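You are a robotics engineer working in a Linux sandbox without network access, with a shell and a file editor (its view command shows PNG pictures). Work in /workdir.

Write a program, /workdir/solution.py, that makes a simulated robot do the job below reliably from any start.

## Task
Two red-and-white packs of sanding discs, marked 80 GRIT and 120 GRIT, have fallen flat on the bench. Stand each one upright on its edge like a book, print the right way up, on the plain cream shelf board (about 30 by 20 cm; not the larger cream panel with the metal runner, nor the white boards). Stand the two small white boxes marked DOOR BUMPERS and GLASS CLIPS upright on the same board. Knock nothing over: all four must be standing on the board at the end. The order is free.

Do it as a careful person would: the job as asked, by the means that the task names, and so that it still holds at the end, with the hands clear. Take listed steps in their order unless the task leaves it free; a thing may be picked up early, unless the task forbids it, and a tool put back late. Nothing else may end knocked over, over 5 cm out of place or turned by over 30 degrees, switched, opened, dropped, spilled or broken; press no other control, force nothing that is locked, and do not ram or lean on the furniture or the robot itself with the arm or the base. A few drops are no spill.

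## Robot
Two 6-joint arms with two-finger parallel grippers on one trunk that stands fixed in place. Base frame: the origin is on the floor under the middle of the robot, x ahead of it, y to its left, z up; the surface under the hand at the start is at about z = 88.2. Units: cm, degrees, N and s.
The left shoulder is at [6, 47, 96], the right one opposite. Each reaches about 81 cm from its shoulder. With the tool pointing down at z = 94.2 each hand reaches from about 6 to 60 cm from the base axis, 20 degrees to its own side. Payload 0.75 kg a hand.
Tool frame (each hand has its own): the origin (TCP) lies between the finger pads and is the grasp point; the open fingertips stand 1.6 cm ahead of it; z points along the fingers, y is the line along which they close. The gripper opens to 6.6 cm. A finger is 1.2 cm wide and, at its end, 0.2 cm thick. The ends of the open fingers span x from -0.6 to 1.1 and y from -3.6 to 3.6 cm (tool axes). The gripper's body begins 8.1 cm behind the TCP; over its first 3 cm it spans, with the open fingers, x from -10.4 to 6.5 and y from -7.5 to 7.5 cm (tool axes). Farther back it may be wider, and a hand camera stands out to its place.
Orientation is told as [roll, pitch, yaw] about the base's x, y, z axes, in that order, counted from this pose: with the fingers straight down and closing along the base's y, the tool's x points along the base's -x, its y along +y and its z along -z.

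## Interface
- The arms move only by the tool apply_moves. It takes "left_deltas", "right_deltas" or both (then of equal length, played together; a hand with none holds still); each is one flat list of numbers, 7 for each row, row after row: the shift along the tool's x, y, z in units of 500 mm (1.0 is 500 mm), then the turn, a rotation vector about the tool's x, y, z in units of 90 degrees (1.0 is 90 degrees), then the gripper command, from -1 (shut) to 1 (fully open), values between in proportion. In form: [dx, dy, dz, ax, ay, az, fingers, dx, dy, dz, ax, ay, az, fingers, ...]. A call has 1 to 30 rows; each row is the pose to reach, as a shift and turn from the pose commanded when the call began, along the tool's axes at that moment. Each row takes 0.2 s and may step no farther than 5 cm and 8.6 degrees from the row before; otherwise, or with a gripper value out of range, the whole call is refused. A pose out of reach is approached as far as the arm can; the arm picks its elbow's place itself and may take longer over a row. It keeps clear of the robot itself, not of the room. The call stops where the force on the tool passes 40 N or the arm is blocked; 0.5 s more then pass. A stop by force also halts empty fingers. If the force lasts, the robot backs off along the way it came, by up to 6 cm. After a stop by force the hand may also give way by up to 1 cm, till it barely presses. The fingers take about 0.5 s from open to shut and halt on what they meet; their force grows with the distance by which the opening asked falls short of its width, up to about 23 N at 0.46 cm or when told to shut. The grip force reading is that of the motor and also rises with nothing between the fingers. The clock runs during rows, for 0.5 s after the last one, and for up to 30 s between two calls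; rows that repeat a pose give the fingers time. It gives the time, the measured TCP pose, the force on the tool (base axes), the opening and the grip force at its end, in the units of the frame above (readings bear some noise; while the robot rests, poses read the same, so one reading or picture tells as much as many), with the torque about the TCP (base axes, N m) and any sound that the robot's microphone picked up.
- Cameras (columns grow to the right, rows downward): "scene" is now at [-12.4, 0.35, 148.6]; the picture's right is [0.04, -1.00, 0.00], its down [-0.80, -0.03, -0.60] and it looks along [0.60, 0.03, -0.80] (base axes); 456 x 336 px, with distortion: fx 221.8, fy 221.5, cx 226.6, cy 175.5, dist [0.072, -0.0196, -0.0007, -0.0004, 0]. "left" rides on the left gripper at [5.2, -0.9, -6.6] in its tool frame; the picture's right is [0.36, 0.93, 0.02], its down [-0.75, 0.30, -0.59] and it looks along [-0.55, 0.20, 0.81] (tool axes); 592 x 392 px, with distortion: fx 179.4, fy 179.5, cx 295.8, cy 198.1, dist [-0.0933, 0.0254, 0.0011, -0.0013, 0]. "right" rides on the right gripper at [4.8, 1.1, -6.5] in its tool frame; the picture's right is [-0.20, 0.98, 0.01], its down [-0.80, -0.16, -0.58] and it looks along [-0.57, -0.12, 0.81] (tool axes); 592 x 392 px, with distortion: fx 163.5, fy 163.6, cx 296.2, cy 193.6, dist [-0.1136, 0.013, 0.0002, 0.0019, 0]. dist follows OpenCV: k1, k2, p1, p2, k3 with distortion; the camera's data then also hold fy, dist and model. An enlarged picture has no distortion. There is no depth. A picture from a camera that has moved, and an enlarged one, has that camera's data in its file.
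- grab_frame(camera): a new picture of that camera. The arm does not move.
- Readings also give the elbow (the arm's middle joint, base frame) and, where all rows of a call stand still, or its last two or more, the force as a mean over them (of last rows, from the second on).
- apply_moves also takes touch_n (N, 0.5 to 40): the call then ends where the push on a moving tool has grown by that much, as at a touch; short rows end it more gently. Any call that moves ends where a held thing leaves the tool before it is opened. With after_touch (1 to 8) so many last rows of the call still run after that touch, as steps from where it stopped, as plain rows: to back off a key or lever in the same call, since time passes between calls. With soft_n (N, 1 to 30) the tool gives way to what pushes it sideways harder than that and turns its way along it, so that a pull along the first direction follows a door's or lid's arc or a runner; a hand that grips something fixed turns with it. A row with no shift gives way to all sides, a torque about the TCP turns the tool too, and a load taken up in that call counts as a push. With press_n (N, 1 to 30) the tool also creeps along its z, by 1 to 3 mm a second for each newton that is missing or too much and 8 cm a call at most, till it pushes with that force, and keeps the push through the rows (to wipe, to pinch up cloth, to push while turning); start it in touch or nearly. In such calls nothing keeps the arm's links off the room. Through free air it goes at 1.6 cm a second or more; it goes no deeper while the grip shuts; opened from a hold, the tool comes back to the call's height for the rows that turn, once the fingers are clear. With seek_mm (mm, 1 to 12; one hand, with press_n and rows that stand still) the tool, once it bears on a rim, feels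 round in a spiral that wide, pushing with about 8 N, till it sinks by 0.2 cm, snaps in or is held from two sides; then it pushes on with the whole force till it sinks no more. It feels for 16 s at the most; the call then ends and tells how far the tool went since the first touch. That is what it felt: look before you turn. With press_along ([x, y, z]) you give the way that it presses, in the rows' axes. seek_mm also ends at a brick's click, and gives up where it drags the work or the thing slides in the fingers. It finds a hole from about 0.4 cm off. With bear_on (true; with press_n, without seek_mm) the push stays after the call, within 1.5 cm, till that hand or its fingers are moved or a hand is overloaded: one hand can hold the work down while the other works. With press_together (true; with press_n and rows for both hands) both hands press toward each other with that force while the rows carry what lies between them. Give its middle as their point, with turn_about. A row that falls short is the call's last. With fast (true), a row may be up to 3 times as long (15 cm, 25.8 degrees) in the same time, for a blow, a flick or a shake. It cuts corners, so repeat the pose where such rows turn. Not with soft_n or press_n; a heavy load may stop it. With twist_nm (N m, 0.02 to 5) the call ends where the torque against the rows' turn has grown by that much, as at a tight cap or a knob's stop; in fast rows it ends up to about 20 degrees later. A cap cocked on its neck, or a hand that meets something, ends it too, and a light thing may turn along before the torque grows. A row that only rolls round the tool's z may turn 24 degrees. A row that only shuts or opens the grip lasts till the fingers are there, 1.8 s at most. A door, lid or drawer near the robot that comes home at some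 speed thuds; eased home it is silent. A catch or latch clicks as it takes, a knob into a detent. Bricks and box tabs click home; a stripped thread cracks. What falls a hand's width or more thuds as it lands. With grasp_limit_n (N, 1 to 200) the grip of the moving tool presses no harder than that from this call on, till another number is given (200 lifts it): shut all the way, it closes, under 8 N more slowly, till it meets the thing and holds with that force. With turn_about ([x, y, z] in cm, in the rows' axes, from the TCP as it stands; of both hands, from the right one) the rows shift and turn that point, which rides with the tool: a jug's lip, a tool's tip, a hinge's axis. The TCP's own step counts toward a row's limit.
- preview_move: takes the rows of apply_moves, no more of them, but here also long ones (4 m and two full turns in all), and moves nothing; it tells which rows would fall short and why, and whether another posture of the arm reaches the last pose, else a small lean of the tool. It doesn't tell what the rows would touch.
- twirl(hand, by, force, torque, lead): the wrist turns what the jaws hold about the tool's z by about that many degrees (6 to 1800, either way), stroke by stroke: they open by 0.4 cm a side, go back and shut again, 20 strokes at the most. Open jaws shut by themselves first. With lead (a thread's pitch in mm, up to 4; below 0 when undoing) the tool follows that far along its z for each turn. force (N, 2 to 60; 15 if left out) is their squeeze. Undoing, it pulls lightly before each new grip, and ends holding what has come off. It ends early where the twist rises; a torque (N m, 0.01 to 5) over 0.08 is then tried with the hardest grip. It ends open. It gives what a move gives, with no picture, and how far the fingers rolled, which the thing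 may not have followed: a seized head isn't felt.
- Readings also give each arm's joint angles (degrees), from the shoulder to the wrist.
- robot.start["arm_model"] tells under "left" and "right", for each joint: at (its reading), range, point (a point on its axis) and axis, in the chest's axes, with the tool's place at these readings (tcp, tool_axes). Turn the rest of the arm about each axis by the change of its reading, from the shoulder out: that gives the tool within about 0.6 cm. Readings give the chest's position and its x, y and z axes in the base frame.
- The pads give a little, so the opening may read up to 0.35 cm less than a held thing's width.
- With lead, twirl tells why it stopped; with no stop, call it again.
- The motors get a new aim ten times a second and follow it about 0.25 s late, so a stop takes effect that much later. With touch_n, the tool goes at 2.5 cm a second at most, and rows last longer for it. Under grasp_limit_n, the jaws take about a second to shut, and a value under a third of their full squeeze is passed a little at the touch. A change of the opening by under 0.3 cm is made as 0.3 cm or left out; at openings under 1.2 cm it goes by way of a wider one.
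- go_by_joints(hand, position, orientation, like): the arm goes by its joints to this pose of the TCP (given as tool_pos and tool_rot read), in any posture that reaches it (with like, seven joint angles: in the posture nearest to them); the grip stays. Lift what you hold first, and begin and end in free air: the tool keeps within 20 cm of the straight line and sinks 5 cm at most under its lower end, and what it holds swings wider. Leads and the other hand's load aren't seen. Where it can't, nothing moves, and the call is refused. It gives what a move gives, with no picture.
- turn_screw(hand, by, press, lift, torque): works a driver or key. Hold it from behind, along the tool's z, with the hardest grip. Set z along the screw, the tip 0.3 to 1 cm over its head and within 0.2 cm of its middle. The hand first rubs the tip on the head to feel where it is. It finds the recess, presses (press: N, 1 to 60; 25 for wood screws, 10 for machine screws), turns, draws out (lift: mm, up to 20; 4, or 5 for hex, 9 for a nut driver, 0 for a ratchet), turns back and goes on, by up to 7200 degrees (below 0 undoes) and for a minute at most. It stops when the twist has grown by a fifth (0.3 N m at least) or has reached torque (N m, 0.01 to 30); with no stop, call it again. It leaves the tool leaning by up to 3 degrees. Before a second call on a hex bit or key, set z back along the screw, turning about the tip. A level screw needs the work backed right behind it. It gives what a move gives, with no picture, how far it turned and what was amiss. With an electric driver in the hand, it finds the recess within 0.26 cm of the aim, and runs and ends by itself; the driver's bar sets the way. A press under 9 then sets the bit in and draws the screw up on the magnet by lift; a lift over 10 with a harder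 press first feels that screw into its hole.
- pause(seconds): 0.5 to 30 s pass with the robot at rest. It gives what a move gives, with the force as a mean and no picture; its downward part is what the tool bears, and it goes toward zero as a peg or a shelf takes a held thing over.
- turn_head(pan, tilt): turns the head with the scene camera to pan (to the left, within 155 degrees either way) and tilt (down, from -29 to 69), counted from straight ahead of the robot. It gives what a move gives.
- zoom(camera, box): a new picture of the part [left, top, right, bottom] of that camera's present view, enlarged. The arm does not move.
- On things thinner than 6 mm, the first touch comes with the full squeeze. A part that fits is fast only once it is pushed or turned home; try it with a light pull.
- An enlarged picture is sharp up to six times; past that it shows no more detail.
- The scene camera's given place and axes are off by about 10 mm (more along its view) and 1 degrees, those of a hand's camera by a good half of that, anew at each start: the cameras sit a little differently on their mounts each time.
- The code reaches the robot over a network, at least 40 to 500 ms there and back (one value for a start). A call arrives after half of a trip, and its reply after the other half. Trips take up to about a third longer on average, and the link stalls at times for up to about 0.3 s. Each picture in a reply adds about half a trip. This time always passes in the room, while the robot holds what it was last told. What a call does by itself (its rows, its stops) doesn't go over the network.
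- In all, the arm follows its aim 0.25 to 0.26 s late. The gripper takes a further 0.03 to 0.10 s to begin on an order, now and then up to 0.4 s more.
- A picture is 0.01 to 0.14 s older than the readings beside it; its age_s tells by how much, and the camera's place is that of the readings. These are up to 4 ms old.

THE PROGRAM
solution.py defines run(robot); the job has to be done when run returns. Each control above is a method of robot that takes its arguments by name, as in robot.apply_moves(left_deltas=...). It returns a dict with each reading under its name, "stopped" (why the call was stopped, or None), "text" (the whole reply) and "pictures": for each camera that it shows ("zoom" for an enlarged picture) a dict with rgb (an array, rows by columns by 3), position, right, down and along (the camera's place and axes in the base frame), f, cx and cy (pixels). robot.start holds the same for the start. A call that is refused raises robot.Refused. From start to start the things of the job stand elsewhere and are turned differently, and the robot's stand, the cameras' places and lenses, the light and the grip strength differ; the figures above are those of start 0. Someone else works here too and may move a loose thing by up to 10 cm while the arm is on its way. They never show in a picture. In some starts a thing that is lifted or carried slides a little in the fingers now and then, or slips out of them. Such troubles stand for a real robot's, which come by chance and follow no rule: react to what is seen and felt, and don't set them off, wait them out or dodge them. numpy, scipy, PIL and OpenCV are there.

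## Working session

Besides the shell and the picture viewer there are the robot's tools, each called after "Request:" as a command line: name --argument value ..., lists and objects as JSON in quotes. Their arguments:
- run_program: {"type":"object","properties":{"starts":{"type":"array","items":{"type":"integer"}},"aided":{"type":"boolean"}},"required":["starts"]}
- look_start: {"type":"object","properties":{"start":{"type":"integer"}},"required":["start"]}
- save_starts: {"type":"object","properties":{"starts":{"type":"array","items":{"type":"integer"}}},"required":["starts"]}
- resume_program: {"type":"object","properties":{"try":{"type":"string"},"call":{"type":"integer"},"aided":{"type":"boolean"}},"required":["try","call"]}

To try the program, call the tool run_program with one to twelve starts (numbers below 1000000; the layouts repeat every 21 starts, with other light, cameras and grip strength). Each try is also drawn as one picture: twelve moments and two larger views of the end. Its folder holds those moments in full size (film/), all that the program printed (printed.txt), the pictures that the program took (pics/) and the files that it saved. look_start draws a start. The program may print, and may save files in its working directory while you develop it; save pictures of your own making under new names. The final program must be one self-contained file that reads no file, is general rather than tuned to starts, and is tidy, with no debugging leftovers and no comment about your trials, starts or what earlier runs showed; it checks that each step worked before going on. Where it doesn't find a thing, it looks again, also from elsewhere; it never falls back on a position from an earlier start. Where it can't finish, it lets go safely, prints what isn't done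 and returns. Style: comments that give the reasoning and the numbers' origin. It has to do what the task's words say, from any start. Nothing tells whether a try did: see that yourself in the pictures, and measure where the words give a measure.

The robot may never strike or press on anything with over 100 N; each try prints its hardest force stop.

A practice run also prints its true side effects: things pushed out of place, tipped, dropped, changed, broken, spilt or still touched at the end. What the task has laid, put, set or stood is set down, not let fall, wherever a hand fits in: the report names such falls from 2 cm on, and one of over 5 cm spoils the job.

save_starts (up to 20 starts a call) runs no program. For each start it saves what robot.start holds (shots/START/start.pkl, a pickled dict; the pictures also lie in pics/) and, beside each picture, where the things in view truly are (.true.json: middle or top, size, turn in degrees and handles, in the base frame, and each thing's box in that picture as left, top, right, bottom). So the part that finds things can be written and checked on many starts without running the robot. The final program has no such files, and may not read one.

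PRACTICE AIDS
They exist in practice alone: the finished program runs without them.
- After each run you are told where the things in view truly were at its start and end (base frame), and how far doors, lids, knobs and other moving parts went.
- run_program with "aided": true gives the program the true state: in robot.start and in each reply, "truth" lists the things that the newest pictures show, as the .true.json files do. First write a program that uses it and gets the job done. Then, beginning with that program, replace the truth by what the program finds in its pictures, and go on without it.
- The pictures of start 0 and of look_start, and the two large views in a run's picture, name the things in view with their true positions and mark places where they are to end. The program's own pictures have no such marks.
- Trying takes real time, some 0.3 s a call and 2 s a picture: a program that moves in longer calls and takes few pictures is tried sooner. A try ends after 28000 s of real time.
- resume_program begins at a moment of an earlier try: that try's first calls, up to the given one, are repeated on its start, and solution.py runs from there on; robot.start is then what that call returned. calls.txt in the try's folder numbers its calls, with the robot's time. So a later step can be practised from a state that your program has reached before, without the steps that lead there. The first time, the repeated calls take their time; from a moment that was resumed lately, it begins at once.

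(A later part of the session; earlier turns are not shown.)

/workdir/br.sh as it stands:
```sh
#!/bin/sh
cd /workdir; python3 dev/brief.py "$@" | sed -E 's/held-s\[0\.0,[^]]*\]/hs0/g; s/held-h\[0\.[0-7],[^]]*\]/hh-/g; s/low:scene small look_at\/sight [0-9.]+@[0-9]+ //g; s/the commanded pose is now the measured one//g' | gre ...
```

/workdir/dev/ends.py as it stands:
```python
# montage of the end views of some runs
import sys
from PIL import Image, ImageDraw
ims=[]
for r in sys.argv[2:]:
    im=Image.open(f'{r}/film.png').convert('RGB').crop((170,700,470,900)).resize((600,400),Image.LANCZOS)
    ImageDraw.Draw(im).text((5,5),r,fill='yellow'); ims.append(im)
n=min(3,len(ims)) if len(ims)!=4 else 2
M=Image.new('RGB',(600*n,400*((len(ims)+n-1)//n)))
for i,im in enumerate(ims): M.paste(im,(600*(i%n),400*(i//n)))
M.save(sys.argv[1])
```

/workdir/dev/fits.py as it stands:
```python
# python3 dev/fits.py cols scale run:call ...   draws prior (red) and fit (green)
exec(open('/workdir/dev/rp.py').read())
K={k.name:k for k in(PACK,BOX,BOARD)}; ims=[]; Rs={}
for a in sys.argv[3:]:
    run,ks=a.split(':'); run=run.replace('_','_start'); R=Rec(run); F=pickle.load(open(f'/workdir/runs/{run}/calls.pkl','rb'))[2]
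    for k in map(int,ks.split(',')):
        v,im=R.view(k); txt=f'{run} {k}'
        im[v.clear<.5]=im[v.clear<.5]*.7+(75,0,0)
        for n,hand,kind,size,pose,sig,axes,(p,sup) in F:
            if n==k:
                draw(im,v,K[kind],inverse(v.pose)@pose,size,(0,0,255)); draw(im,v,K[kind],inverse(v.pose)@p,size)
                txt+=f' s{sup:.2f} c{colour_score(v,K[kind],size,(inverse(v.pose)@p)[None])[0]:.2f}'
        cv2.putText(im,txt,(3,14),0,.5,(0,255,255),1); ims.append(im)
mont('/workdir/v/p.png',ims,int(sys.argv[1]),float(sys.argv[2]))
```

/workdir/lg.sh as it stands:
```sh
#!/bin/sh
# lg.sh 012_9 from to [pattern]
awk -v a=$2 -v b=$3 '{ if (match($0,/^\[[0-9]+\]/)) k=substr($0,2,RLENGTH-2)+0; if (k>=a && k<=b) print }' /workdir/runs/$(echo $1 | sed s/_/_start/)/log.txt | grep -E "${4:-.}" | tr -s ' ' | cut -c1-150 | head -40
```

Request:
run_program --starts '[2102,2121,2122,2123,2124,2125,2126,2127,2128,2129]'

```text
start 2102: the program ran to its end; ended at 320 s after 204 calls; force stops 0; side effects: none; picture: runs/032_start2102/film.png
truly, at the start (base frame, cm): sanding disc pack middle [36.6, 20.0, 89.5], turned -89.0 degrees; adjustable shelf middle [51.8, -9.9, 89.0], turned -86.0 degrees; sanding disc pack middle [41.6, -34.6, 89.5], turned -84.0 degrees; hardware kit box middle [56.9, -33.8, 93.6], turned -155.0 degrees; hardware kit box middle [69.5, 13.5, 93.6], turned 13.0 degrees
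truly, at the end (base frame, cm): sanding disc pack middle [44.1, -6.8, 96.4], turned -85.0 degrees; adjustable shelf middle [51.8, -9.9, 89.0], turned -86.0 degrees; sanding disc pack middle [52.3, -21.3, 96.4], turned 3.0 degrees; hardware kit box middle [55.3, -9.9, 95.4], turned -177.0 degrees; hardware kit box middle [54.3, 0.8, 95.4], turned 4.0 degrees; carpenter pencil middle [32.3, 72.0, 88.4], turned 96.0 degrees; bar pull middle [38.3, 72.7, 88.6], turned -84.0 degrees; cordless drill middle [71.4, 50.8, 101.7], turned 2.0 degrees; cordless drill trigger middle [68.5, 50.7, 102.9], slid to -0.0 (shut 0.0, open 0.8); battery pack middle [66.9, 50.7, 90.6], turned 2.0 degrees; cabinet knob middle [65.6, -61.5, 89.5], turned -131.0 degrees; battery pack middle [60.0, 85.0, 103.1], turned -164.0 degrees
truly, parts that move: cordless drill trigger slides from 0 (shut) to 8 (open) mm: -0 at the start, -0 to -0 on the way, -0 at the end; cordless drill direction switch turns from -25 (shut) to 25 (open) degrees: -25 at the start, -25 to -25 on the way, -25 at the end; hinge mounting plate slides from 0 (shut) to 12 (open) mm: -0 at the start, -0 to -0 on the way, -0 at the end; toggle clamp lever turns from 0 (shut) to 80 (open) degrees: 80 at the start, 80 to 80 on the way, 80 at the end; drawer runner rail slides from 0 (shut) to 12 (open) mm: -0 at the start, -0 to -0 on the way, -0 at the end; front hinge plate screw slides from 0 (shut) to 12 (open) mm: 0 at the start, 0 to 0 on the way, 0 at the end; back hinge plate screw slides from 0 (shut) to 12 (open) mm: 0 at the start, 0 to 0 on the way, 0 at the end; left runner screw slides from 0 (shut) to 12 (open) mm: 12 at the start, 12 to 12 on the way, 12 at the end
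Done: both packs and both boxes stand upright on the board.

start 2121: the program ran to its end; ended at 269 s after 206 calls; force stops 0; side effects: none; picture: runs/032_start2121/film.png
truly, at the start (base frame, cm): sanding disc pack middle [27.4, 27.3, 89.8], turned -73.0 degrees; adjustable shelf middle [38.8, -1.0, 89.1], turned 95.0 degrees; sanding disc pack middle [28.4, -27.9, 89.8], turned -88.0 degrees; hardware kit box middle [43.8, -24.6, 94.1], turned -91.0 degrees; hardware kit box middle [57.2, 21.5, 94.1], turned -32.0 degrees; hinge mounting plate middle [60.5, -5.6, 90.3], slid to -0.0 (shut 0.0, open 1.2); impact driver direction switch middle [64.6, -39.3, 111.3], turned to -25.0 degrees (shut -25.0, open 25.0); impact driver middle [69.1, -38.4, 101.8], turned 12.0 degrees; cabinet side panel middle [68.7, -10.2, 89.1], turned -88.0 degrees; impact driver trigger middle [68.7, -38.5, 103.0], slid to -0.0 (shut 0.0, open 0.8)
truly, at the end (base frame, cm): 
truly, parts that move: hinge mounting plate slides from 0 (shut) to 12 (open) mm: -0 at the start, -0 to -0 on the way, -0 at the end; impact driver direction switch turns from -25 (shut) to 25 (open) degrees: -25 at the start, -25 to -25 on the way, -25 at the end; impact driver trigger slides from 0 (shut) to 8 (open) mm: -0 at the start, -0 to -0 on the way, -0 at the end; toggle clamp lever turns from 0 (shut) to 80 (open) degrees: 80 at the start, 80 to 80 on the way, 80 at the end; cordless drill direction switch turns from -25 (shut) to 25 (open) degrees: -25 at the start, -25 to -25 on the way, -25 at the end; cordless drill trigger slides from 0 (shut) to 8 (open) mm: -0 at the start, -0 to -0 on the way, -0 at the end; front hinge plate screw slides from 0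 (shut) to 12 (open) mm: 0 at the start, 0 to 0 on the way, 0 at the end; drawer runner rail slides from 0 (shut) to 12 (open) mm: -0 at the start, -0 to -0 on the way, -0 at the end
Done: both packs and both boxes stand upright on the board.

start 2122: the program ran to its end; ended at 271 s after 197 calls; force stops 0; side effects: none; picture: runs/032_start2122/film.png
truly, at the start (base frame, cm): sanding disc pack middle [33.2, 23.6, 90.3], turned -96.0 degrees; adjustable shelf middle [39.5, -3.4, 89.6], turned 90.0 degrees; sanding disc pack middle [27.6, -30.1, 90.3], turned -96.0 degrees; hardware kit box middle [63.9, 17.3, 93.8], turned -27.0 degrees; hardware kit box middle [44.6, -29.9, 93.8], turned 135.0 degrees; hinge mounting plate middle [66.0, -4.9, 90.8], slid to -0.0 (shut 0.0, open 1.2); impact driver middle [66.9, -46.8, 102.3], turned 4.0 degrees
truly, at the end (base frame, cm): sanding disc pack middle [37.8, 8.9, 97.4], turned -180.0 degrees; adjustable shelf middle [39.5, -3.4, 89.6], turned 90.0 degrees; sanding disc pack middle [33.7, -7.1, 97.4], turned 90.0 degrees; hardware kit box middle [42.5, -1.8, 95.6], turned -90.0 degrees; hardware kit box middle [43.4, -14.5, 95.6], turned 179.0 degrees; impact driver direction switch middle [62.3, -47.1, 111.8], turned to -25.0 degrees (shut -25.0, open 25.0); cabinet knob middle [48.7, -64.9, 90.1], turned -132.0 degrees; carpenter pencil middle [43.0, 71.7, 89.1], turned -128.0 degrees; impact driver middle [66.9, -46.8, 102.3], turned 4.0 degrees; cabinet knob middle [56.5, -55.7, 90.1], turned -143.0 degrees; cordless drill direction switch middle [68.2, 48.2, 111.8], turned to -25.0 degrees (shut -25.0, open 25.0); bar pull middle [52.1, 71.1, 89.3], turned -102.0 degrees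; slab drawer front middle [29.8, -82.6, 89.7], turned -100.0 degrees; cordless drill middle [75.2, 47.0, 102.3], turned -10.0 degrees; battery pack middle [64.9, -46.9, 91.2], turned 4.0 degrees; battery pack middle [64.4, -64.6, 91.2], turned -4.0 degrees
truly, parts that move: hinge mounting plate slides from 0 (shut) to 12 (open) mm: -0 at the start, -0 to -0 on the way, -0 at the end; cordless drill direction switch turns from -25 (shut) to 25 (open) degrees: -25 at the start, -25 to -25 on the way, -25 at the end; impact driver direction switch turns from -25 (shut) to 25 (open) degrees: -25 at the start, -25 to -25 on the way, -25 at the end; impact driver trigger slides from 0 (shut) to 8 (open) mm: -0 at the start, -0 to -0 on the way, -0 at the end; toggle clamp lever turns from 0 (shut) to 80 (open) degrees: 80 at the start, 80 to 80 on the way, 80 at the end; front hinge plate screw slides from 0 (shut) to 12 (open) mm: 0 at the start, 0 to 0 on the way, 0 at the end; back hinge plate screw slides from 0 (shut) to 12 (open) mm: 0 at the start, 0 to 0 on the way, 0 at the end; cordless drill trigger slides from 0 (shut) to 8 (open) mm: -0 at the start, -0 to -0 on the way, -0 at the end
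Done: both packs and both boxes stand upright on the board.

start 2123: the program ran to its end; ended at 392 s after 243 calls; force stops 0; side effects: none; picture: runs/032_start2123/film.png
truly, at the start (base frame, cm): sanding disc pack middle [36.6, 20.0, 89.5], turned -89.0 degrees; adjustable shelf middle [51.8, -9.9, 89.0], turned -86.0 degrees; sanding disc pack middle [41.6, -34.6, 89.5], turned -84.0 degrees; hardware kit box middle [56.9, -33.8, 93.6], turned -155.0 degrees; hardware kit box middle [69.5, 13.5, 93.6], turned 13.0 degrees
truly, at the end (base frame, cm): sanding disc pack middle [45.4, -5.3, 96.4], turned -86.0 degrees; adjustable shelf middle [51.8, -9.9, 89.0], turned -86.0 degrees; sanding disc pack middle [51.3, -21.9, 96.4], turned 3.0 degrees; hardware kit box middle [55.2, -10.9, 95.4], turned -101.0 degrees; hardware kit box middle [54.3, 0.9, 95.4], turned 4.0 degrees; carpenter pencil middle [32.3, 72.0, 88.4], turned 96.0 degrees; cordless drill direction switch middle [64.3, 50.5, 111.2], turned to -25.0 degrees (shut -25.0, open 25.0); bar pull middle [38.3, 72.7, 88.6], turned -84.0 degrees; cordless drill middle [71.4, 50.8, 101.7], turned 2.0 degrees; cordless drill trigger middle [68.5, 50.7, 102.9], slid to -0.0 (shut 0.0, open 0.8); battery pack middle [66.9, 50.7, 90.6], turned 2.0 degrees; cabinet knob middle [65.6, -61.5, 89.5], turned -131.0 degrees; battery pack middle [60.0, 85.0, 103.1], turned -164.0 degrees
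truly, parts that move: cordless drill direction switch turns from -25 (shut) to 25 (open) degrees: -25 at the start, -25 to -25 on the way, -25 at the end; toggle clamp lever turns from 0 (shut) to 80 (open) degrees: 80 at the start, 80 to 80 on the way, 80 at the end; left runner screw slides from 0 (shut) to 12 (open) mm: 12 at the start, 12 to 12 on the way, 12 at the end; hinge mounting plate slides from 0 (shut) to 12 (open) mm: -0 at the start, -0 to -0 on the way, -0 at the end; drawer runner rail slides from 0 (shut) to 12 (open) mm: -0 at the start, -0 to -0 on the way, -0 at the end; right dowel slides from 0 (shut) to 14 (open) mm: -0 at the start, -0 to -0 on the way, -0 at the end; front hinge plate screw slides from 0 (shut) to 12 (open) mm: 0 at the start, 0 to 0 on the way, 0 at the end; cordless drill trigger slides from 0 (shut) to 8 (open) mm: -0 at the start, -0 to -0 on the way, -0 at the end
Trouble with a pack of sanding discs: it has been moved. Looking again.
Done: both packs and both boxes stand upright on the board.

start 2124: the program ran to its end; ended at 493 s after 261 calls; force stops 0; side effects: none; picture: runs/032_start2124/film.png
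truly, at the start (base frame, cm): sanding disc pack middle [38.1, 27.1, 89.9], turned -94.0 degrees; adjustable shelf middle [49.8, -0.1, 89.3], turned -88.0 degrees; sanding disc pack middle [34.8, -26.8, 89.9], turned -94.0 degrees; hardware kit box middle [48.8, -31.0, 93.9], turned -180.0 degrees; hardware kit box middle [60.1, 28.2, 93.9], turned 155.0 degrees
truly, at the end (base frame, cm): sanding disc pack middle [48.3, 11.9, 97.6], turned -178.0 degrees; adjustable shelf middle [49.8, -0.1, 89.3], turned -88.0 degrees; sanding disc pack middle [44.1, -5.1, 97.6], turned 92.0 degrees; hardware kit box middle [54.0, -10.7, 95.7], turned -178.0 degrees; hardware kit box middle [53.2, 2.1, 95.7], turned 106.0 degrees; cabinet knob middle [55.4, -50.6, 89.9], turned -68.0 degrees; slab drawer front middle [40.0, -81.2, 89.4], turned -110.0 degrees; cabinet knob middle [58.3, -66.7, 89.9], turned -78.0 degrees; carpenter pencil middle [44.0, 80.4, 88.7], turned -94.0 degrees; impact driver direction switch middle [69.9, -41.8, 111.5], turned to -25.0 degrees (shut -25.0, open 25.0); cordless drill direction switch middle [71.8, 53.7, 111.5], turned to -25.0 degrees (shut -25.0, open 25.0); bar pull middle [50.0, 80.0, 89.0], turned -94.0 degrees; impact driver middle [74.4, -41.2, 102.0], turned 6.0 degrees; cordless drill middle [78.8, 52.8, 102.0], turned -8.0 degrees
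truly, parts that move: cordless drill direction switch turns from -25 (shut) to 25 (open) degrees: -25 at the start, -25 to -25 on the way, -25 at the end; impact driver direction switch turns from -25 (shut) to 25 (open) degrees: -25 at the start, -25 to -25 on the way, -25 at the end; toggle clamp lever turns from 0 (shut) to 80 (open) degrees: 80 at the start, 80 to 80 on the way, 80 at the end; cordless drill trigger slides from 0 (shut) to 8 (open) mm: -0 at the start, -0 to -0 on the way, -0 at the end; hinge mounting plate slides from 0 (shut) to 12 (open) mm: -0 at the start, -0 to -0 on the way, -0 at the end; front hinge plate screw slides from 0 (shut) to 12 (open) mm: 0 at the start, 0 to 0 on the way, 0 at the end; back hinge plate screw slides from 0 (shut) to 12 (open) mm: 0 at the start, 0 to 0 on the way, 0 at the end; drawer runner rail slides from 0 (shut) to 12 (open) mm: -0 at the start, -0 to -0 on the way, -0 at the end
Done: both packs and both boxes stand upright on the board.

start 2125: the program ran to its end; ended at 258 s after 174 calls; force stops 0; side effects: none; picture: runs/032_start2125/film.png
truly, at the start (base frame, cm): sanding disc pack middle [27.8, 18.8, 88.6], turned -91.0 degrees; adjustable shelf middle [34.0, -6.5, 88.1], turned 91.0 degrees; sanding disc pack middle [26.8, -35.2, 88.6], turned -91.0 degrees; hardware kit box middle [42.5, -29.2, 92.3], turned -70.0 degrees; hardware kit box middle [54.3, 20.0, 92.3], turned 4.0 degrees; hinge mounting plate middle [58.4, -15.6, 89.3], slid to -0.0 (shut 0.0, open 1.2); impact driver direction switch middle [62.5, -48.7, 110.2], turned to -25.0 degrees (shut -25.0, open 25.0)
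truly, at the end (base frame, cm): 
truly, parts that move: hinge mounting plate slides from 0 (shut) to 12 (open) mm: -0 at the start, -0 to -0 on the way, -0 at the end; impact driver direction switch turns from -25 (shut) to 25 (open) degrees: -25 at the start, -25 to -25 on the way, -25 at the end; cordless drill direction switch turns from -25 (shut) to 25 (open) degrees: -25 at the start, -25 to -25 on the way, -25 at the end; impact driver trigger slides from 0 (shut) to 8 (open) mm: -0 at the start, -0 to -0 on the way, -0 at the end; toggle clamp lever turns from 0 (shut) to 80 (open) degrees: 80 at the start, 80 to 80 on the way, 80 at the end; front hinge plate screw slides from 0 (shut) to 12 (open) mm: 0 at the start, 0 to 0 on the way, 0 at the end; back hinge plate screw slides from 0 (shut) to 12 (open) mm: 0 at the start, 0 to 0 on the way, 0 at the end; left runner screw slides from 0 (shut) to 12 (open) mm: 12 at the start, 12 to 12 on the way, 12 at the end
Done: both packs and both boxes stand upright on the board.

start 2126: the program ran to its end; ended at 359 s after 237 calls; force stops 0; side effects: none; picture: runs/032_start2126/film.png
truly, at the start (base frame, cm): sanding disc pack middle [34.1, 33.1, 88.7], turned -95.0 degrees; adjustable shelf middle [42.4, 4.7, 88.0], turned -89.0 degrees; sanding disc pack middle [29.6, -20.7, 88.7], turned -95.0 degrees; hardware kit box middle [51.1, -30.0, 92.5], turned 161.0 degrees; hardware kit box middle [67.4, 24.9, 92.5], turned 41.0 degrees
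truly, at the end (base frame, cm): 
truly, parts that move: toggle clamp lever turns from 0 (shut) to 80 (open) degrees: 80 at the start, 80 to 80 on the way, 80 at the end; cordless drill direction switch turns from -25 (shut) to 25 (open) degrees: -25 at the start, -25 to -25 on the way, -25 at the end; hinge mounting plate slides from 0 (shut) to 12 (open) mm: -0 at the start, -0 to -0 on the way, -0 at the end; impact driver direction switch turns from -25 (shut) to 25 (open) degrees: -25 at the start, -25 to -25 on the way, -25 at the end; front hinge plate screw slides from 0 (shut) to 12 (open) mm: 0 at the start, 0 to 0 on the way, 0 at the end; back hinge plate screw slides from 0 (shut) to 12 (open) mm: 0 at the start, 0 to 0 on the way, 0 at the end; right dowel slides from 0 (shut) to 14 (open) mm: -0 at the start, -0 to -0 on the way, -0 at the end; drawer runner rail slides from 0 (shut) to 12 (open) mm: -0 at the start, -0 to -0 on the way, -0 at the end
Done: both packs and both boxes stand upright on the board.

start 2127: the program ran to its end; ended at 321 s after 221 calls; force stops 0; side effects: none; picture: runs/032_start2127/film.png
truly, at the start (base frame, cm): sanding disc pack middle [28.4, 24.0, 88.8], turned -89.0 degrees; adjustable shelf middle [37.5, -3.1, 88.1], turned -5.0 degrees; sanding disc pack middle [29.0, -30.0, 88.8], turned -89.0 degrees; hardware kit box middle [55.9, 19.3, 92.8], turned 134.0 degrees; hardware kit box middle [47.9, -19.6, 92.8], turned -17.0 degrees; hinge mounting plate middle [63.9, -7.8, 89.3], slid to -0.0 (shut 0.0, open 1.2); impact driver middle [69.6, -41.2, 100.9], turned 11.0 degrees
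truly, at the end (base frame, cm): sanding disc pack middle [32.0, 3.2, 96.1], turned 175.0 degrees; adjustable shelf middle [37.6, -3.1, 88.1], turned -5.0 degrees; sanding disc pack middle [30.9, -8.5, 96.1], turned -6.0 degrees; hardware kit box middle [48.2, 2.2, 94.6], turned 175.0 degrees; hardware kit box middle [45.4, -8.9, 94.6], turned -6.0 degrees; cordless drill direction switch middle [60.1, 53.3, 110.3], turned to -25.0 degrees (shut -25.0, open 25.0); cordless drill middle [67.2, 52.9, 100.9], turned -3.0 degrees; cabinet knob middle [54.6, -56.9, 88.7], turned -60.0 degrees; carpenter pencil middle [30.4, 77.9, 87.6], turned -89.0 degrees; bar pull middle [36.4, 78.0, 87.8], turned -89.0 degrees; slab drawer front middle [42.3, -75.9, 88.2], turned -136.0 degrees; impact driver middle [69.6, -41.2, 100.9], turned 11.0 degrees; cabinet knob middle [58.5, -62.9, 88.7], turned -51.0 degrees; battery pack middle [62.7, 53.2, 89.7], turned -3.0 degrees
truly, parts that move: hinge mounting plate slides from 0 (shut) to 12 (open) mm: -0 at the start, -0 to -0 on the way, -0 at the end; cordless drill direction switch turns from -25 (shut) to 25 (open) degrees: -25 at the start, -25 to -25 on the way, -25 at the end; cordless drill trigger slides from 0 (shut) to 8 (open) mm: -0 at the start, -0 to -0 on the way, -0 at the end; impact driver trigger slides from 0 (shut) to 8 (open) mm: -0 at the start, -0 to -0 on the way, -0 at the end; impact driver direction switch turns from -25 (shut) to 25 (open) degrees: -25 at the start, -25 to -25 on the way, -25 at the end; toggle clamp lever turns from 0 (shut) to 80 (open) degrees: 80 at the start, 80 to 80 on the way, 80 at the end; front hinge plate screw slides from 0 (shut) to 12 (open) mm: 0 at the start, 0 to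 0 on the way, 0 at the end; back hinge plate screw slides from 0 (shut) to 12 (open) mm: 0 at the start, 0 to 0 on the way, 0 at the end
Trouble with a pack of sanding discs: the way is out of reach. Looking again.
Done: both packs and both boxes stand upright on the board.

start 2128: the program ran to its end; ended at 339 s after 225 calls; force stops 0; side effects: none; picture: runs/032_start2128/film.png
truly, at the start (base frame, cm): sanding disc pack middle [37.7, 36.5, 89.2], turned -96.0 degrees; adjustable shelf middle [40.3, 8.6, 88.5], turned -95.0 degrees; sanding disc pack middle [32.1, -17.2, 89.2], turned -96.0 degrees; hardware kit box middle [75.9, 24.5, 93.0], turned 3.0 degrees; hardware kit box middle [50.2, -14.1, 93.0], turned 167.0 degrees; hinge mounting plate middle [64.3, -3.3, 89.7], slid to -0.0 (shut 0.0, open 1.2)
truly, at the end (base frame, cm): sanding disc pack middle [40.0, 20.3, 96.0], turned 175.0 degrees; adjustable shelf middle [40.3, 8.6, 88.5], turned -95.0 degrees; sanding disc pack middle [33.0, 3.2, 96.0], turned -96.0 degrees; hardware kit box middle [42.8, 10.5, 94.8], turned -6.0 degrees; hardware kit box middle [43.1, -0.1, 94.8], turned -95.0 degrees; slab drawer front middle [40.4, -66.1, 88.6], turned -138.0 degrees; cabinet knob middle [54.2, -50.1, 88.9], turned -47.0 degrees; cabinet knob middle [58.7, -54.5, 88.9], turned -91.0 degrees; impact driver direction switch middle [66.6, -34.2, 110.7], turned to -25.0 degrees (shut -25.0, open 25.0); cordless drill direction switch middle [72.5, 61.1, 110.7], turned to -25.0 degrees (shut -25.0, open 25.0); impact driver middle [71.1, -33.9, 101.2], turned 4.0 degrees; battery pack middle [66.1, -64.8, 90.1], turned 11.0 degrees
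truly, parts that move: hinge mounting plate slides from 0 (shut) to 12 (open) mm: -0 at the start, -0 to -0 on the way, -0 at the end; impact driver direction switch turns from -25 (shut) to 25 (open) degrees: -25 at the start, -25 to -25 on the way, -25 at the end; cordless drill direction switch turns from -25 (shut) to 25 (open) degrees: -25 at the start, -25 to -25 on the way, -25 at the end; left runner screw slides from 0 (shut) to 12 (open) mm: 12 at the start, 12 to 12 on the way, 12 at the end; drawer runner rail slides from 0 (shut) to 12 (open) mm: -0 at the start, -0 to -0 on the way, -0 at the end; toggle clamp lever turns from 0 (shut) to 80 (open) degrees: 80 at the start, 80 to 80 on the way, 80 at the end; right dowel slides from 0 (shut) to 14 (open) mm: -0 at the start, -0 to -0 on the way, -0 at the end; back hinge plate screw slides from 0 (shut) to 12 (open) mm: 0 at the start, 0 to 0 on the way, 0 at the end
Trouble with a pack of sanding discs: it has been moved. Looking again.
Done: both packs and both boxes stand upright on the board.

start 2129: the program ran to its end; ended at 364 s after 248 calls; force stops 0; side effects: none; picture: runs/032_start2129/film.png
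truly, at the start (base frame, cm): sanding disc pack middle [36.3, 27.5, 90.6], turned -80.0 degrees; adjustable shelf middle [41.2, -7.1, 89.9], turned 1.0 degrees; sanding disc pack middle [31.2, -26.6, 90.6], turned -94.0 degrees; hardware kit box middle [55.9, 24.8, 94.5], turned 56.0 degrees; hardware kit box middle [45.6, -28.3, 94.5], turned -71.0 degrees
truly, at the end (base frame, cm): sanding disc pack middle [29.2, -5.9, 98.0], turned -89.0 degrees; adjustable shelf middle [41.2, -7.1, 89.9], turned 1.0 degrees; sanding disc pack middle [37.2, -7.2, 98.0], turned -90.0 degrees; hardware kit box middle [49.3, -2.0, 96.3], turned -14.0 degrees; hardware kit box middle [46.9, -11.6, 96.3], turned 1.0 degrees; cabinet knob middle [52.1, -54.8, 90.4], turned -53.0 degrees; slab drawer front middle [36.6, -77.7, 89.9], turned -76.0 degrees; cabinet knob middle [56.8, -64.8, 90.4], turned -100.0 degrees; carpenter pencil middle [41.3, 80.4, 89.3], turned -94.0 degrees; impact driver middle [70.5, -41.5, 102.6], turned 6.0 degrees; bar pull middle [47.3, 80.0, 89.5], turned -94.0 degrees; cordless drill middle [75.9, 52.5, 102.6], turned -8.0 degrees; battery pack middle [68.6, -59.0, 91.5], turned 24.0 degrees
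truly, parts that move: impact driver direction switch turns from -25 (shut) to 25 (open) degrees: -25 at the start, -25 to -25 on the way, -25 at the end; impact driver trigger slides from 0 (shut) to 8 (open) mm: -0 at the start, -0 to -0 on the way, -0 at the end; cordless drill direction switch turns from -25 (shut) to 25 (open) degrees: -25 at the start, -25 to -25 on the way, -25 at the end; cordless drill trigger slides from 0 (shut) to 8 (open) mm: -0 at the start, -0 to -0 on the way, -0 at the end; toggle clamp lever turns from 0 (shut) to 80 (open) degrees: 80 at the start, 80 to 80 on the way, 80 at the end; hinge mounting plate slides from 0 (shut) to 12 (open) mm: -0 at the start, -0 to -0 on the way, -0 at the end; left runner screw slides from 0 (shut) to 12 (open) mm: 12 at the start, 12 to 12 on the way, 12 at the end; drawer runner rail slides from 0 (shut) to 12 (open) mm: -0 at the start, -0 to -0 on the way, -0 at the end
Trouble with a pack of sanding discs: it has been moved. Looking again.
Done: both packs and both boxes stand upright on the board.
```

```bash
cd /workdir && cp -r src src_032 && ./br.sh runs/032_* | cut -c1-600; python3 dev/ends.py v/out.png runs/032_start2121 runs/032_start2125 runs/032_start2126 runs/023_start2114; for r in runs/032_*; do echo -n "$(grep -c ' find ' $r/log.txt) "; done
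```

```text
== 032_start2102 | small:l,-77,c6.7@12 hs0@26 replan held-h[1.0,-0.0,-0.0,3.0,0.0,-0.1,-0.1]@30 hs0@31 | small:r,-42,c0.9@49 held-h[0.9,0.0,-0.0,3.0,0.2,0.2,0.1]@71 slide@91 | pack:r,21,c2.4@108 held-h[0.9,0.4,-0.0,2.7,-0.3,-0.1,-0.1]@124 slide@145 | pack:r,-42,c3.2@163 hh-@180 held-h[1.0,-0.0,-0.0,3.0,-0.1,0.3,-0.2]@185 real 445 cpu 33
== 032_start2121 | small:l,-28,c0.4@12 held-h[0.9,0.0,0.0,2.6,0.0,0.2,0.3]@27 held-h[0.9,0.0,-0.0,3.0,0.7,0.6,0.2]@32 | small:r,-49,c1.2@52 hh-@69 hh-@74 slide@91 | pack:r,28,c1.9@109 hh-@126 held-h[0.9,-0.0,-0.1,2.8,0.0,-0.6,-0.5]@131 slide@151 | pack:l,21,c1.9@168 held-h[0.9,-0.0,-0.0,2.6,0.3,1.1,0.2]@183 held-h[0.9,0.0,0.0,3.0,0.2,0.6,0.3]@188 real 372 cpu 26
== 032_start2122 | small:l,-49,c1.2@12 held-h[0.8,-0.0,-0.0,-2.4,-1.3,-0.2,0.0]@34 held-s[1.0,-0.2,0.2,2.4,1.6,0.7,-0.3]@35 replan held-h[0.9,-0.0,0.0,2.1,-0.8,-0.4,0.0]@39 | small:r,14,c0.1@59 held-h[0.8,0.1,-0.0,3.2,1.0,-0.4,-0.2]@75 held-h[0.8,-0.2,0.5,2.3,3.0,0.2,-2.0]@80 slide@100 | pack:l,-21,c1.8@117 hh-@133 held-s[1.0,-0.3,-0.9,-0.0,-0.1,-0.4,-0.3]@134 held-h[0.9,1.8,-0.1,2.9,0.1,-0.0,0.0]@138 | pack:r,14,c3.2@159 hh-@175 held-h[0.9,0.0,0.2,3.2,2.0,0.9,-0.4]@180 real 395 cpu 34
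== 032_start2123 push@12 | small:l,77,c4.5@30 hs0@52 | small:r,-42,c0.9@69 held-h[0.9,-0.4,-0.2,-3.0,-1.3,3.9,0.9]@85 replan held-h[0.8,-0.1,0.1,3.0,-2.3,1.8,0.4]@90 slide@109 | pack:r,21,c2.4@129 hh-@144 held-h[0.9,0.0,-0.1,3.0,0.0,-2.5,-0.6]@150 slide@170 low:hand pack sight/g 0.00@175 !sight it has been moved@176 slide@183 | pack:r,-42,c3.8@201 hh-@218 hh-@223 real 503 cpu 35
== 032_start2124 | small:l,-49,c1.7@12 held-h[1.0,-0.0,0.0,3.0,0.0,-0.3,-0.1]@29 | small:r,42,c0.9@54 hh-@71 hh-@76 hh-@76 | pack:l,-35,c3.8@97 held-h[0.8,1.0,-2.5,-1.2,-6.6,6.0,-8.2]@111 hh-@111 held-s[0.2,-0.8,1.1,0.7,1.9,1.3,1.3]@112 replan held-h[0.8,0.0,0.2,3.3,0.7,1.3,-0.7]@116 held-s[0.3,0.4,-0.6,0.2,-0.2,-0.4,1.4]@117 low:scene pack look_at/follow 0.00@136 slide@142 low:scene pack look_at/follow 0.64@160 slide@164 | pack:l,49,c5.3@181 hh-@197 hh-@202 | pack:r,42,c4.1@222 held-h[0.9,-0.1,0.2,2.9,2.5,0.9,-0.3]@239 held-h[0.9,0.0,-0.0,3.0,-0.2,-0.4,0.4]@244 real 643 cpu 38
== 032_start2125 | small:l,21,c0.2@12 hh-@29 held-h[0.8,-0.0,0.1,3.0,0.5,0.0,0.4]@34 hs0@35 | small:r,-14,c0.1@54 held-h[0.8,-0.1,0.0,-1.5,2.6,1.5,-0.7]@72 held-h[0.8,-0.2,-0.0,1.5,1.3,3.0,-0.6]@72 replan held-h[0.8,-0.2,-0.1,3.0,1.7,1.4,-0.3]@77 | pack:l,21,c3.5@95 held-h[0.9,-0.3,-0.2,-1.5,-2.0,3.4,-0.2]@110 held-h[0.8,0.0,-0.3,1.5,-2.5,1.0,-0.3]@110 replan held-h[0.9,-0.7,0.1,3.0,-0.2,0.4,-0.7]@115 | pack:r,14,c2.8@133 held-h[0.8,0.4,-0.0,2.7,0.3,2.3,0.6]@149 held-h[0.8,0.2,0.3,3.2,0.6,-1.0,0.1]@154 real 372 cpu 34
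== 032_start2126 push@12 low:scene small look_at/follow 0.00@30 | small:l,-56,c3.4@34 !move the way is out of reach@48 hh-@49 hs0@50 replan held-h[0.8,0.5,-0.3,1.9,-11.8,-16.7,-0.2]@54 held-s[0.9,-1.0,-0.3,0.6,0.5,-1.2,-0.1]@60 | small:r,-42,c0.9@78 held-h[1.0,-0.1,0.0,3.1,-0.5,0.1,0.4]@95 held-h[0.9,-0.0,-0.0,1.2,0.0,0.3,-0.0]@100 slide@121 | pack:l,-14,c2.3@138 hh-@154 held-h[0.9,0.2,-0.2,2.9,-1.3,-2.5,1.5]@160 slide@180 | pack:l,28,c5.1@198 hh-@213 held-h[0.9,-0.0,0.1,3.0,-0.8,0.2,0.5]@218 real 501 cpu 47
== 032_start2127 | small:l,42,c0.9@12 held-s[0.9,0.0,0.3,-4.1,0.7,-4.3,0.3]@30 replan held-s[1.0,0.7,0.1,-0.9,0.5,0.1,-0.9]@35 | small:r,-28,c0.4@50 hh-@67 hs0@68 slide@87 | pack:r,7,c2.4@105 held-h[0.8,0.7,-0.1,3.2,-0.1,-0.8,0.7]@121 held-h[0.8,0.1,0.0,3.0,-0.6,-2.0,-0.5]@126 | pack:l,-28,c3.3@147 !move the way is out of reach@151 slide@159 | pack:l,-21,c2.6@177 held-h[0.9,0.1,-0.3,2.3,-0.6,2.6,2.0]@192 held-s[0.9,-0.7,0.7,0.7,7.9,-1.2,-0.6]@193 replan held-h[0.8,3.5,0.9,3.2,0.2,-0.1,0.4]@197 held-h[0.9,0.1,0.1,3.0,-0.3,0.7,-0.1]@202 real 463 cpu 53
== 032_start2128 | small:l,70,c3.5@12 held-h[0.9,0.1,0.0,3.1,0.5,-0.2,0.1]@25 | small:r,35,c0.6@49 held-h[0.9,-0.1,-0.0,2.9,0.1,0.3,-0.0]@64 held-h[0.8,0.1,0.0,2.7,0.2,-0.3,-0.5]@69 slide@88 low:hand pack sight/g 0.23@93 !sight it has been moved@94 slide@101 | pack:l,-28,c2.9@119 held-h[0.9,0.1,0.0,2.7,0.3,0.8,-0.4]@137 held-h[0.9,1.9,-0.1,3.0,0.5,1.9,0.3]@142 slide@162 | pack:l,28,c2.6@180 hh-@197 low:scene shelf look_at/follow 0.00@199 find_board False@203 held-h[0.9,0.0,-0.0,3.0,-0.6,-0.6,0.2]@206 real 484 cpu 48
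== 032_start2129 push@12 low:scene small look_at/follow 0.00@29 | small:l,56,c1.5@33 hs0@49 | small:r,-21,c0.2@73 held-h[1.0,-0.1,-0.0,-3.8,0.0,0.6,-0.1]@88 replan held-h[0.9,-0.1,0.1,2.1,0.6,0.8,-0.1]@93 replan held-h[0.9,0.4,0.1,3.2,-0.3,-3.9,-0.0]@98 slide@119 low:hand pack sight/g 0.00@124 low:scene pack look_at/sight 0.58@125 !sight it has been moved@125 low:scene pack look_at/follow 0.56@130 slide@136 | pack:r,-35,c3.9@153 hh-@170 held-h[0.9,-0.0,-0.0,3.0,-0.4,0.1,0.2]@175 slide@194 | pack:r,-14,c1.9@211 held-h[0.9,0.0,-0.1,2.8,0.9,1.8,0.6]@228 real 507 cpu 47
4 4 4 4 6 4 5 4 4 6 
```

View /workdir/v/out.png

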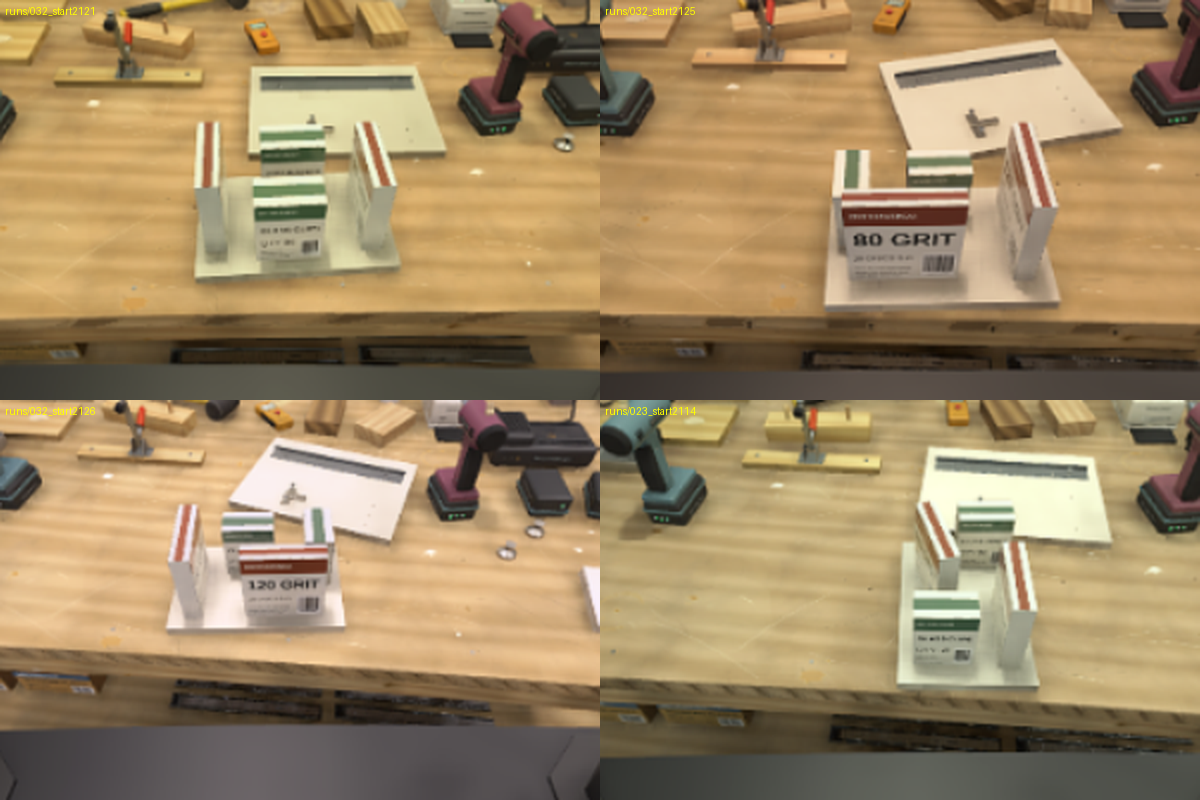

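```bash
cd /workdir && ./lg.sh 032_2127 147 160 | cut -c1-140 | grep -v follow; echo; ./lg.sh 032_2126 47 62 | cut -c1-140 | grep -v 'shelf'; echo; ./lg.sh 032_2124 109 165 | grep -v 'shelf\|small' | cut -c1-140 | head -30
```

```text
[147] plan_placing (<left slant -28 tip [0. 5.54] pitch 4 cost 3.3>, arr(39, 4, 4))
[147] > take <pack [29.08 24.58 87.88] yaw -89.0 up [ 0. 1. -0.]> <left slant -28 tip [0. 5.54] pitch 4 cost 3.3>
[150] fit_near hand pack sight/g support 0.88 [-1.57 -0.87 -2.34] [-0.6 -0.5 -0.8]
[151] fit_near scene pack look_at/sight support 0.90 [ 0. 0. -0.] [-0. 0. -0.]
[151] TROUBLE in move the way is out of reach
[159] > slide <pack [29.09 24.58 87.88] yaw -89.0 up [-0. 1. -0.]> <left [-1.7 -0.03 0. ] cost 2.4>

[47] grip F [-16.7, 10.0, 0.2] w 4.75
[48] move [-0.18 0.06 -0.77] [-0.3 1.2 0.6] F [-1.9, 2.9, -11.7] w 4.75 q [-33. 41. 60. 53. 50. -75.]
[48] TROUBLE in move the way is out of reach
[49] fit_near hand small watch_held/carry support 0.99 [0.13 0.02 0.16] [ 0.5 -0.7 0.3]
[49] fit_near hand small watch_held/carry support 0.68 [ 0.08 -0. 2.49] [ 5.2 -22.2 -0.1]
[50] fit_near scene small look_at/watch_held support 0.00 [-0. 0. 0.] [-0. -0. 0.]
[51] plan_placing (<left slant -55 tip [1.5 0.15] pitch 90 cost 0.0>, arr(23, 4, 4))
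[52] move [-0.17 -0.06 -0.78] [-0. 0.8 -0.1] F [-1.7, 2.1, -11.9] w 4.75 q [-33. 41. 59. 52. 50. -74.]
[53] move [-0.1 -0.13 -1. ] [ 0.4 1.1 -0.3] F [18.7, -10.8, -3.9] w 4.75 q [-30. 21. 95. -14. 11. 13.]
[54] fit_near hand small watch_held/carry support 0.98 [-0. 0.01 -0. ] [ 0. -0.3 0.1]
[54] fit_near hand small watch_held/carry support 0.77 [ 0.45 -0.33 1.86] [-11.8 -16.7 -0.2]
[55] fit_near scene small look_at/watch_held support 0.99 [-0.48 0. 0.33] [ 0.7 -0.4 0.2]
[57] move [-0.1 0.07 -0.64] [0.4 1. 0.1] F [-2.4, -1.4, -13.2] w 4.75 q [-30. 20. 94. -16. 12. 15.]
[58] move [-0.08 0.07 -0.17] [ 0.5 -0.1 -0.2] F [-18.2, 10.3, -3.5] w 4.75 q [-28. 27. 84. -59. 57. 89.]
[59] fit_near hand small watch_held/carry support 0.92 [-0.04 -0.02 0.02] [-0.5 0.5 -0.9]
[59] fit_near hand small watch_held/carry support 0.73 [ 0.05 -0.1 0.29] [-0.7 0.2 0.4]
[60] fit_near scene small look_at/watch_held support 0.92 [-1.03 -0.28 0.57] [ 0.5 -1.2 -0.1]
[62] step_to [ 0.01 0.04 -0.24] [ 0.5 -0.1 -0.2] F [-17.8, 9.2, -3.5] w 4.75 z 98.59

[109] move [-0.1 -0.04 -0.14] [0.2 0.3 0.2] F [0.7, 3.5, -11.1] w 3.07 q [-73. 14. 125. 69. 93. -45.]
[110] move [ 0.07 0.06 -0.17] [-0.2 0.4 0.5] F [2.5, -11.4, -4.9] w 3.09 q [-67. -3. 129. 76. 76. -5.]
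[111] fit_near hand pack watch_held/carry support 0.80 [ 1. -2.55 -1.23] [-6.6 6. -8.2]
[111] fit_near hand pack watch_held/carry support 0.00 [-0.03 0.38 0.25] [-0.4 -0.5 2.8]
[112] fit_near scene pack look_at/watch_held support 0.25 [-0.84 1.14 0.7 ] [1.9 1.3 1.3]
[113] plan_placing (<left slant -47 tip [-0.51 8.08] pitch 34 cost 0.0>, arr(26, 4, 4))
[114] move [-0.03 0.03 -0.22] [0.1 0.5 0.1] F [0.1, 0.8, -11.6] w 3.09 q [-67. -4. 128. 75. 77. -3.]
[115] move [-0.3 0.05 -0.08] [-0.1 0.7 0.2] F [-11.7, 14.9, -8.3] w 2.98 q [-52. 15. 76. 37. 62. 117.]
[116] fit_near hand pack watch_held/carry support 0.79 [0.01 0.25 0.26] [ 0.7 1.7 -0.7]
[116] fit_near hand pack watch_held/carry support 0.79 [0.03 0.24 3.27] [ 0.7 1.3 -0.7]
[117] fit_near scene pack look_at/watch_held support 0.27 [ 0.36 -0.55 0.17] [-0.2 -0.4 1.4]
[119] step_to [-0.05 -0.02 -0.21] [ 0.3 0.6 -0. ] F [14.1, -16.6, 4.8] w 2.98 z 109.99
[120] step_to [-0.07 -0.06 -0.2 ] [0. 0.2 0.2] F [8.3, -12.5, 0.4] w 2.98 z 110.00
[120] > set_down left <pack [ 48.38 13.03 101.58] yaw -177.5 up [-0. -0. 1.]>
[121] step_to [ 0.01 -0.06 -0.02] [-0.4 -0.3 -0.1] F [2.5, -2.8, 6.3] w 2.98 z 108.78
[122] step_to [ 0.01 -0.02 0.03] [0.1 0.1 0.1] F [2.3, -1.6, 4.4] w 2.98 z 108.26
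[123] step_to [ 0.05 -0.02 -0.05] [0.1 0. 0. ] F [1.8, -2.8, 4.8] w 2.98 z 107.76
[124] step_to [-0.02 -0.01 -0.03] [ 0.1 0. -0.1] F [1.5, -3.2, 6.1] w 2.98 z 107.28
[125] step_to [-0.04 0.05 -0.1 ] [0.1 0.1 0. ] F [2.5, -3.2, 6.2] w 2.98 z 106.73
[126] step_to [ 0.03 -0.09 0.23] [-0. -0.4 -0.1] F [2.4, -4.1, 8.1] w 2.98 z 106.52
[127] step_to [ 0.06 -0.03 0.43] [ 0.2 -0.6 -0.4] F [2.6, -6.9, 11.4] w 2.98 z 106.50
[129] grip F [2.6, -4.3, -0.7] w 6.57
[130] move [-0.16 0. 0.05] [-0.4 0.3 -0.1] F [0.9, 1.1, -8.1] w 6.57 q [-59. 7. 85. 43. 64. 107.]
[135] fit_near scene pack look_at/follow support 0.91 [-0. -0. 0.] [0. 0. 0.1]
[136] fit_near scene pack look_at/follow support 0.00 [-0.45 1.19 -0. ] [-0. -0. 2.8]
[142] find True<pack [48.4 15.03 92.93] yaw 9.1 up [0. 1. 0.]>[14.14 2.97 14.66]
[142] > slide <pack [48.4 15.03 92.93] yaw 9.1 up [0. 1. 0.]> <left [-12.26 9.62 0. ] cost 7.3>
[144] fit_near hand pack sight/g support 0.89 [ 0.01 0.16 -0.01] [ 0.8 0.2 -0.1]
[145] fit_near scene pack look_at/sight support 0.95 [-0.04 -0.02 -0.01] [ 0.1 -0.5 -0.1]
[146] move [0.05 0.09 0.02] [0. 0.4 0.1] F [-0.3, -1.8, 5.7] w 6.57 q [-38. 31. 65. 4. 70. -22.]
```

```bash
cd /workdir && python3 dev/fits.py 3 0.8 032_2124:111,112,116,117,136 2>&1 | tail -2
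```

```text
(no output)
```

View /workdir/v/p.png

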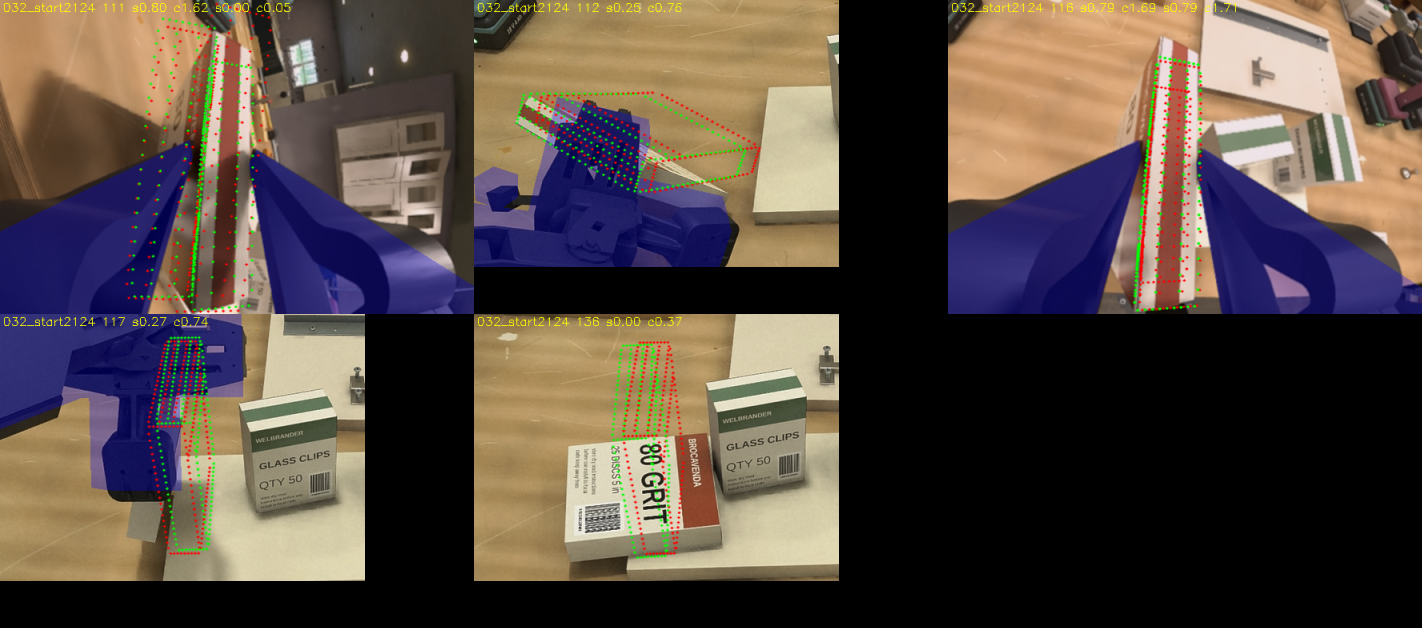

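```bash
cd /workdir && ./lg.sh 032_2124 0 111 'fit_mount|hand|take|grip' | cut -c1-140; ./lg.sh 032_2124 142 203 'hand|take|grip' | cut -c1-140;  python3 dev/fits.py 3 0.8 032_2124:100,103,104 2>&1 | tail -2
```

```text
[0] fit_mount 0.98
[0] fit_mount 1.00
[12] > take <small [60.15 29.61 95.06] yaw 156.1 up [ 0. -0. 1.]> <left slant -49 tip [-0.72 1.42] pitch 90 cost 1.7>
[14] fit_near hand small sight/g support 0.92 [-0.15 -1.5 -0.89] [-2.4 0.4 0. ]
[17] fit_near hand small sight/g support 0.93 [-0.02 -0.15 -0.02] [-0.1 -0.3 -0.3]
[26] grip F [-13.2, 3.7, 0.2] w 4.87
[29] fit_near hand small watch_held/carry support 0.96 [-0.02 0.02 0.02] [ 0.1 -0.2 -0.2]
[29] fit_near hand small watch_held/carry support 0.96 [-0.02 0.02 3.02] [ 0. -0.3 -0.1]
[34] fit_near hand small watch_held/carry support 0.92 [ 0.03 -0.01 0.01] [-0.5 0. 0.2]
[34] fit_near hand small watch_held/carry support 0.76 [-0.01 0. 0. ] [-0.3 0.2 -0. ]
[46] grip F [-1.7, 0.5, -3.1] w 6.57
[54] > take <small [ 49.57 -30.01 95.04] yaw 0.7 up [0. 0. 1.]> <right slant 42 tip [0. 0.4] pitch 90 cost 0.9>
[57] fit_near hand small sight/g support 0.93 [-0.19 -1. -0.68] [-0.8 -1.1 -0.3]
[60] fit_near hand small sight/g support 0.88 [-0.05 0.06 0.08] [-0. -0.2 0.1]
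[68] grip F [-7.3, -4.3, 1.8] w 4.87
[71] fit_near hand small watch_held/carry support 0.76 [-0.14 0.17 0.02] [1.7 0.7 0.5]
[71] fit_near hand small watch_held/carry support 0.73 [-0.14 0.18 3.03] [1.9 0.6 0.4]
[76] fit_near hand small watch_held/carry support 0.65 [ 0.06 -0.08 0.05] [ 1. -0.6 0.4]
[76] fit_near hand small watch_held/carry support 0.67 [-0.11 -0.29 3.13] [-1. -0.7 0.4]
[88] grip F [-1.6, -3.2, -3.8] w 6.57
[97] > take <pack [37.93 28.16 91.13] yaw -92.8 up [-0. 1. -0.]> <left slant -35 tip [0. 5.73] pitch 12 cost 3.8>
[99] fit_near hand pack sight/g support 0.95 [ 0.11 -0.31 -0.28] [-0.6 0.2 0.3]
[102] fit_near hand pack sight/g support 0.88 [-0.02 -0.01 -0.11] [-0.1 0.5 1.1]
[108] grip F [1.1, -1.5, -2.1] w 2.79
[111] fit_near hand pack watch_held/carry support 0.80 [ 1. -2.55 -1.23] [-6.6 6. -8.2]
[111] fit_near hand pack watch_held/carry support 0.00 [-0.03 0.38 0.25] [-0.4 -0.5 2.8]
[144] fit_near hand pack sight/g support 0.89 [ 0.01 0.16 -0.01] [ 0.8 0.2 -0.1]
[147] fit_near hand pack sight/g support 0.97 [-0.1 0.04 -0.03] [ 0.2 -0. 0.1]
[166] fit_near hand pack sight/g support 1.00 [ 0.18 0.16 -0.2 ] [ 0.3 -0.3 -0. ]
[169] fit_near hand pack sight/g support 0.98 [ 0.13 -0.01 -0. ] [-0. 0.1 0. ]
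[181] > take <pack [36.56 25.51 91.28] yaw 2.4 up [ 0. 1. -0.01]> <left slant 49 tip [-4.1 2.33] pitch -0 cost 5.3>
[184] fit_near hand pack sight/g support 0.93 [ 0.05 0.09 -0.12] [-0.6 0. -0.1]
[187] fit_near hand pack sight/g support 0.96 [-0.05 0.02 -0.07] [-0.8 0.2 0. ]
[194] grip F [-1.0, 3.7, -1.0] w 2.79
[197] fit_near hand pack watch_held/carry support 0.86 [ 0.11 -0.03 -0.01] [-0.4 -0.7 -0.4]
[197] fit_near hand pack watch_held/carry support 0.00 [0.25 0.45 0.44] [-0.8 -0.9 0.4]
[202] fit_near hand pack watch_held/carry support 0.91 [ 0.48 -0.31 0.27] [-1.6 -4.4 -1.3]
[202] fit_near hand pack watch_held/carry support 0.66 [ 0.23 -0.12 3.43] [-0.6 -2.3 -1. ]
  File "<string>", line 27, in view
ValueError: not enough values to unpack (expected 1, got 0)
```

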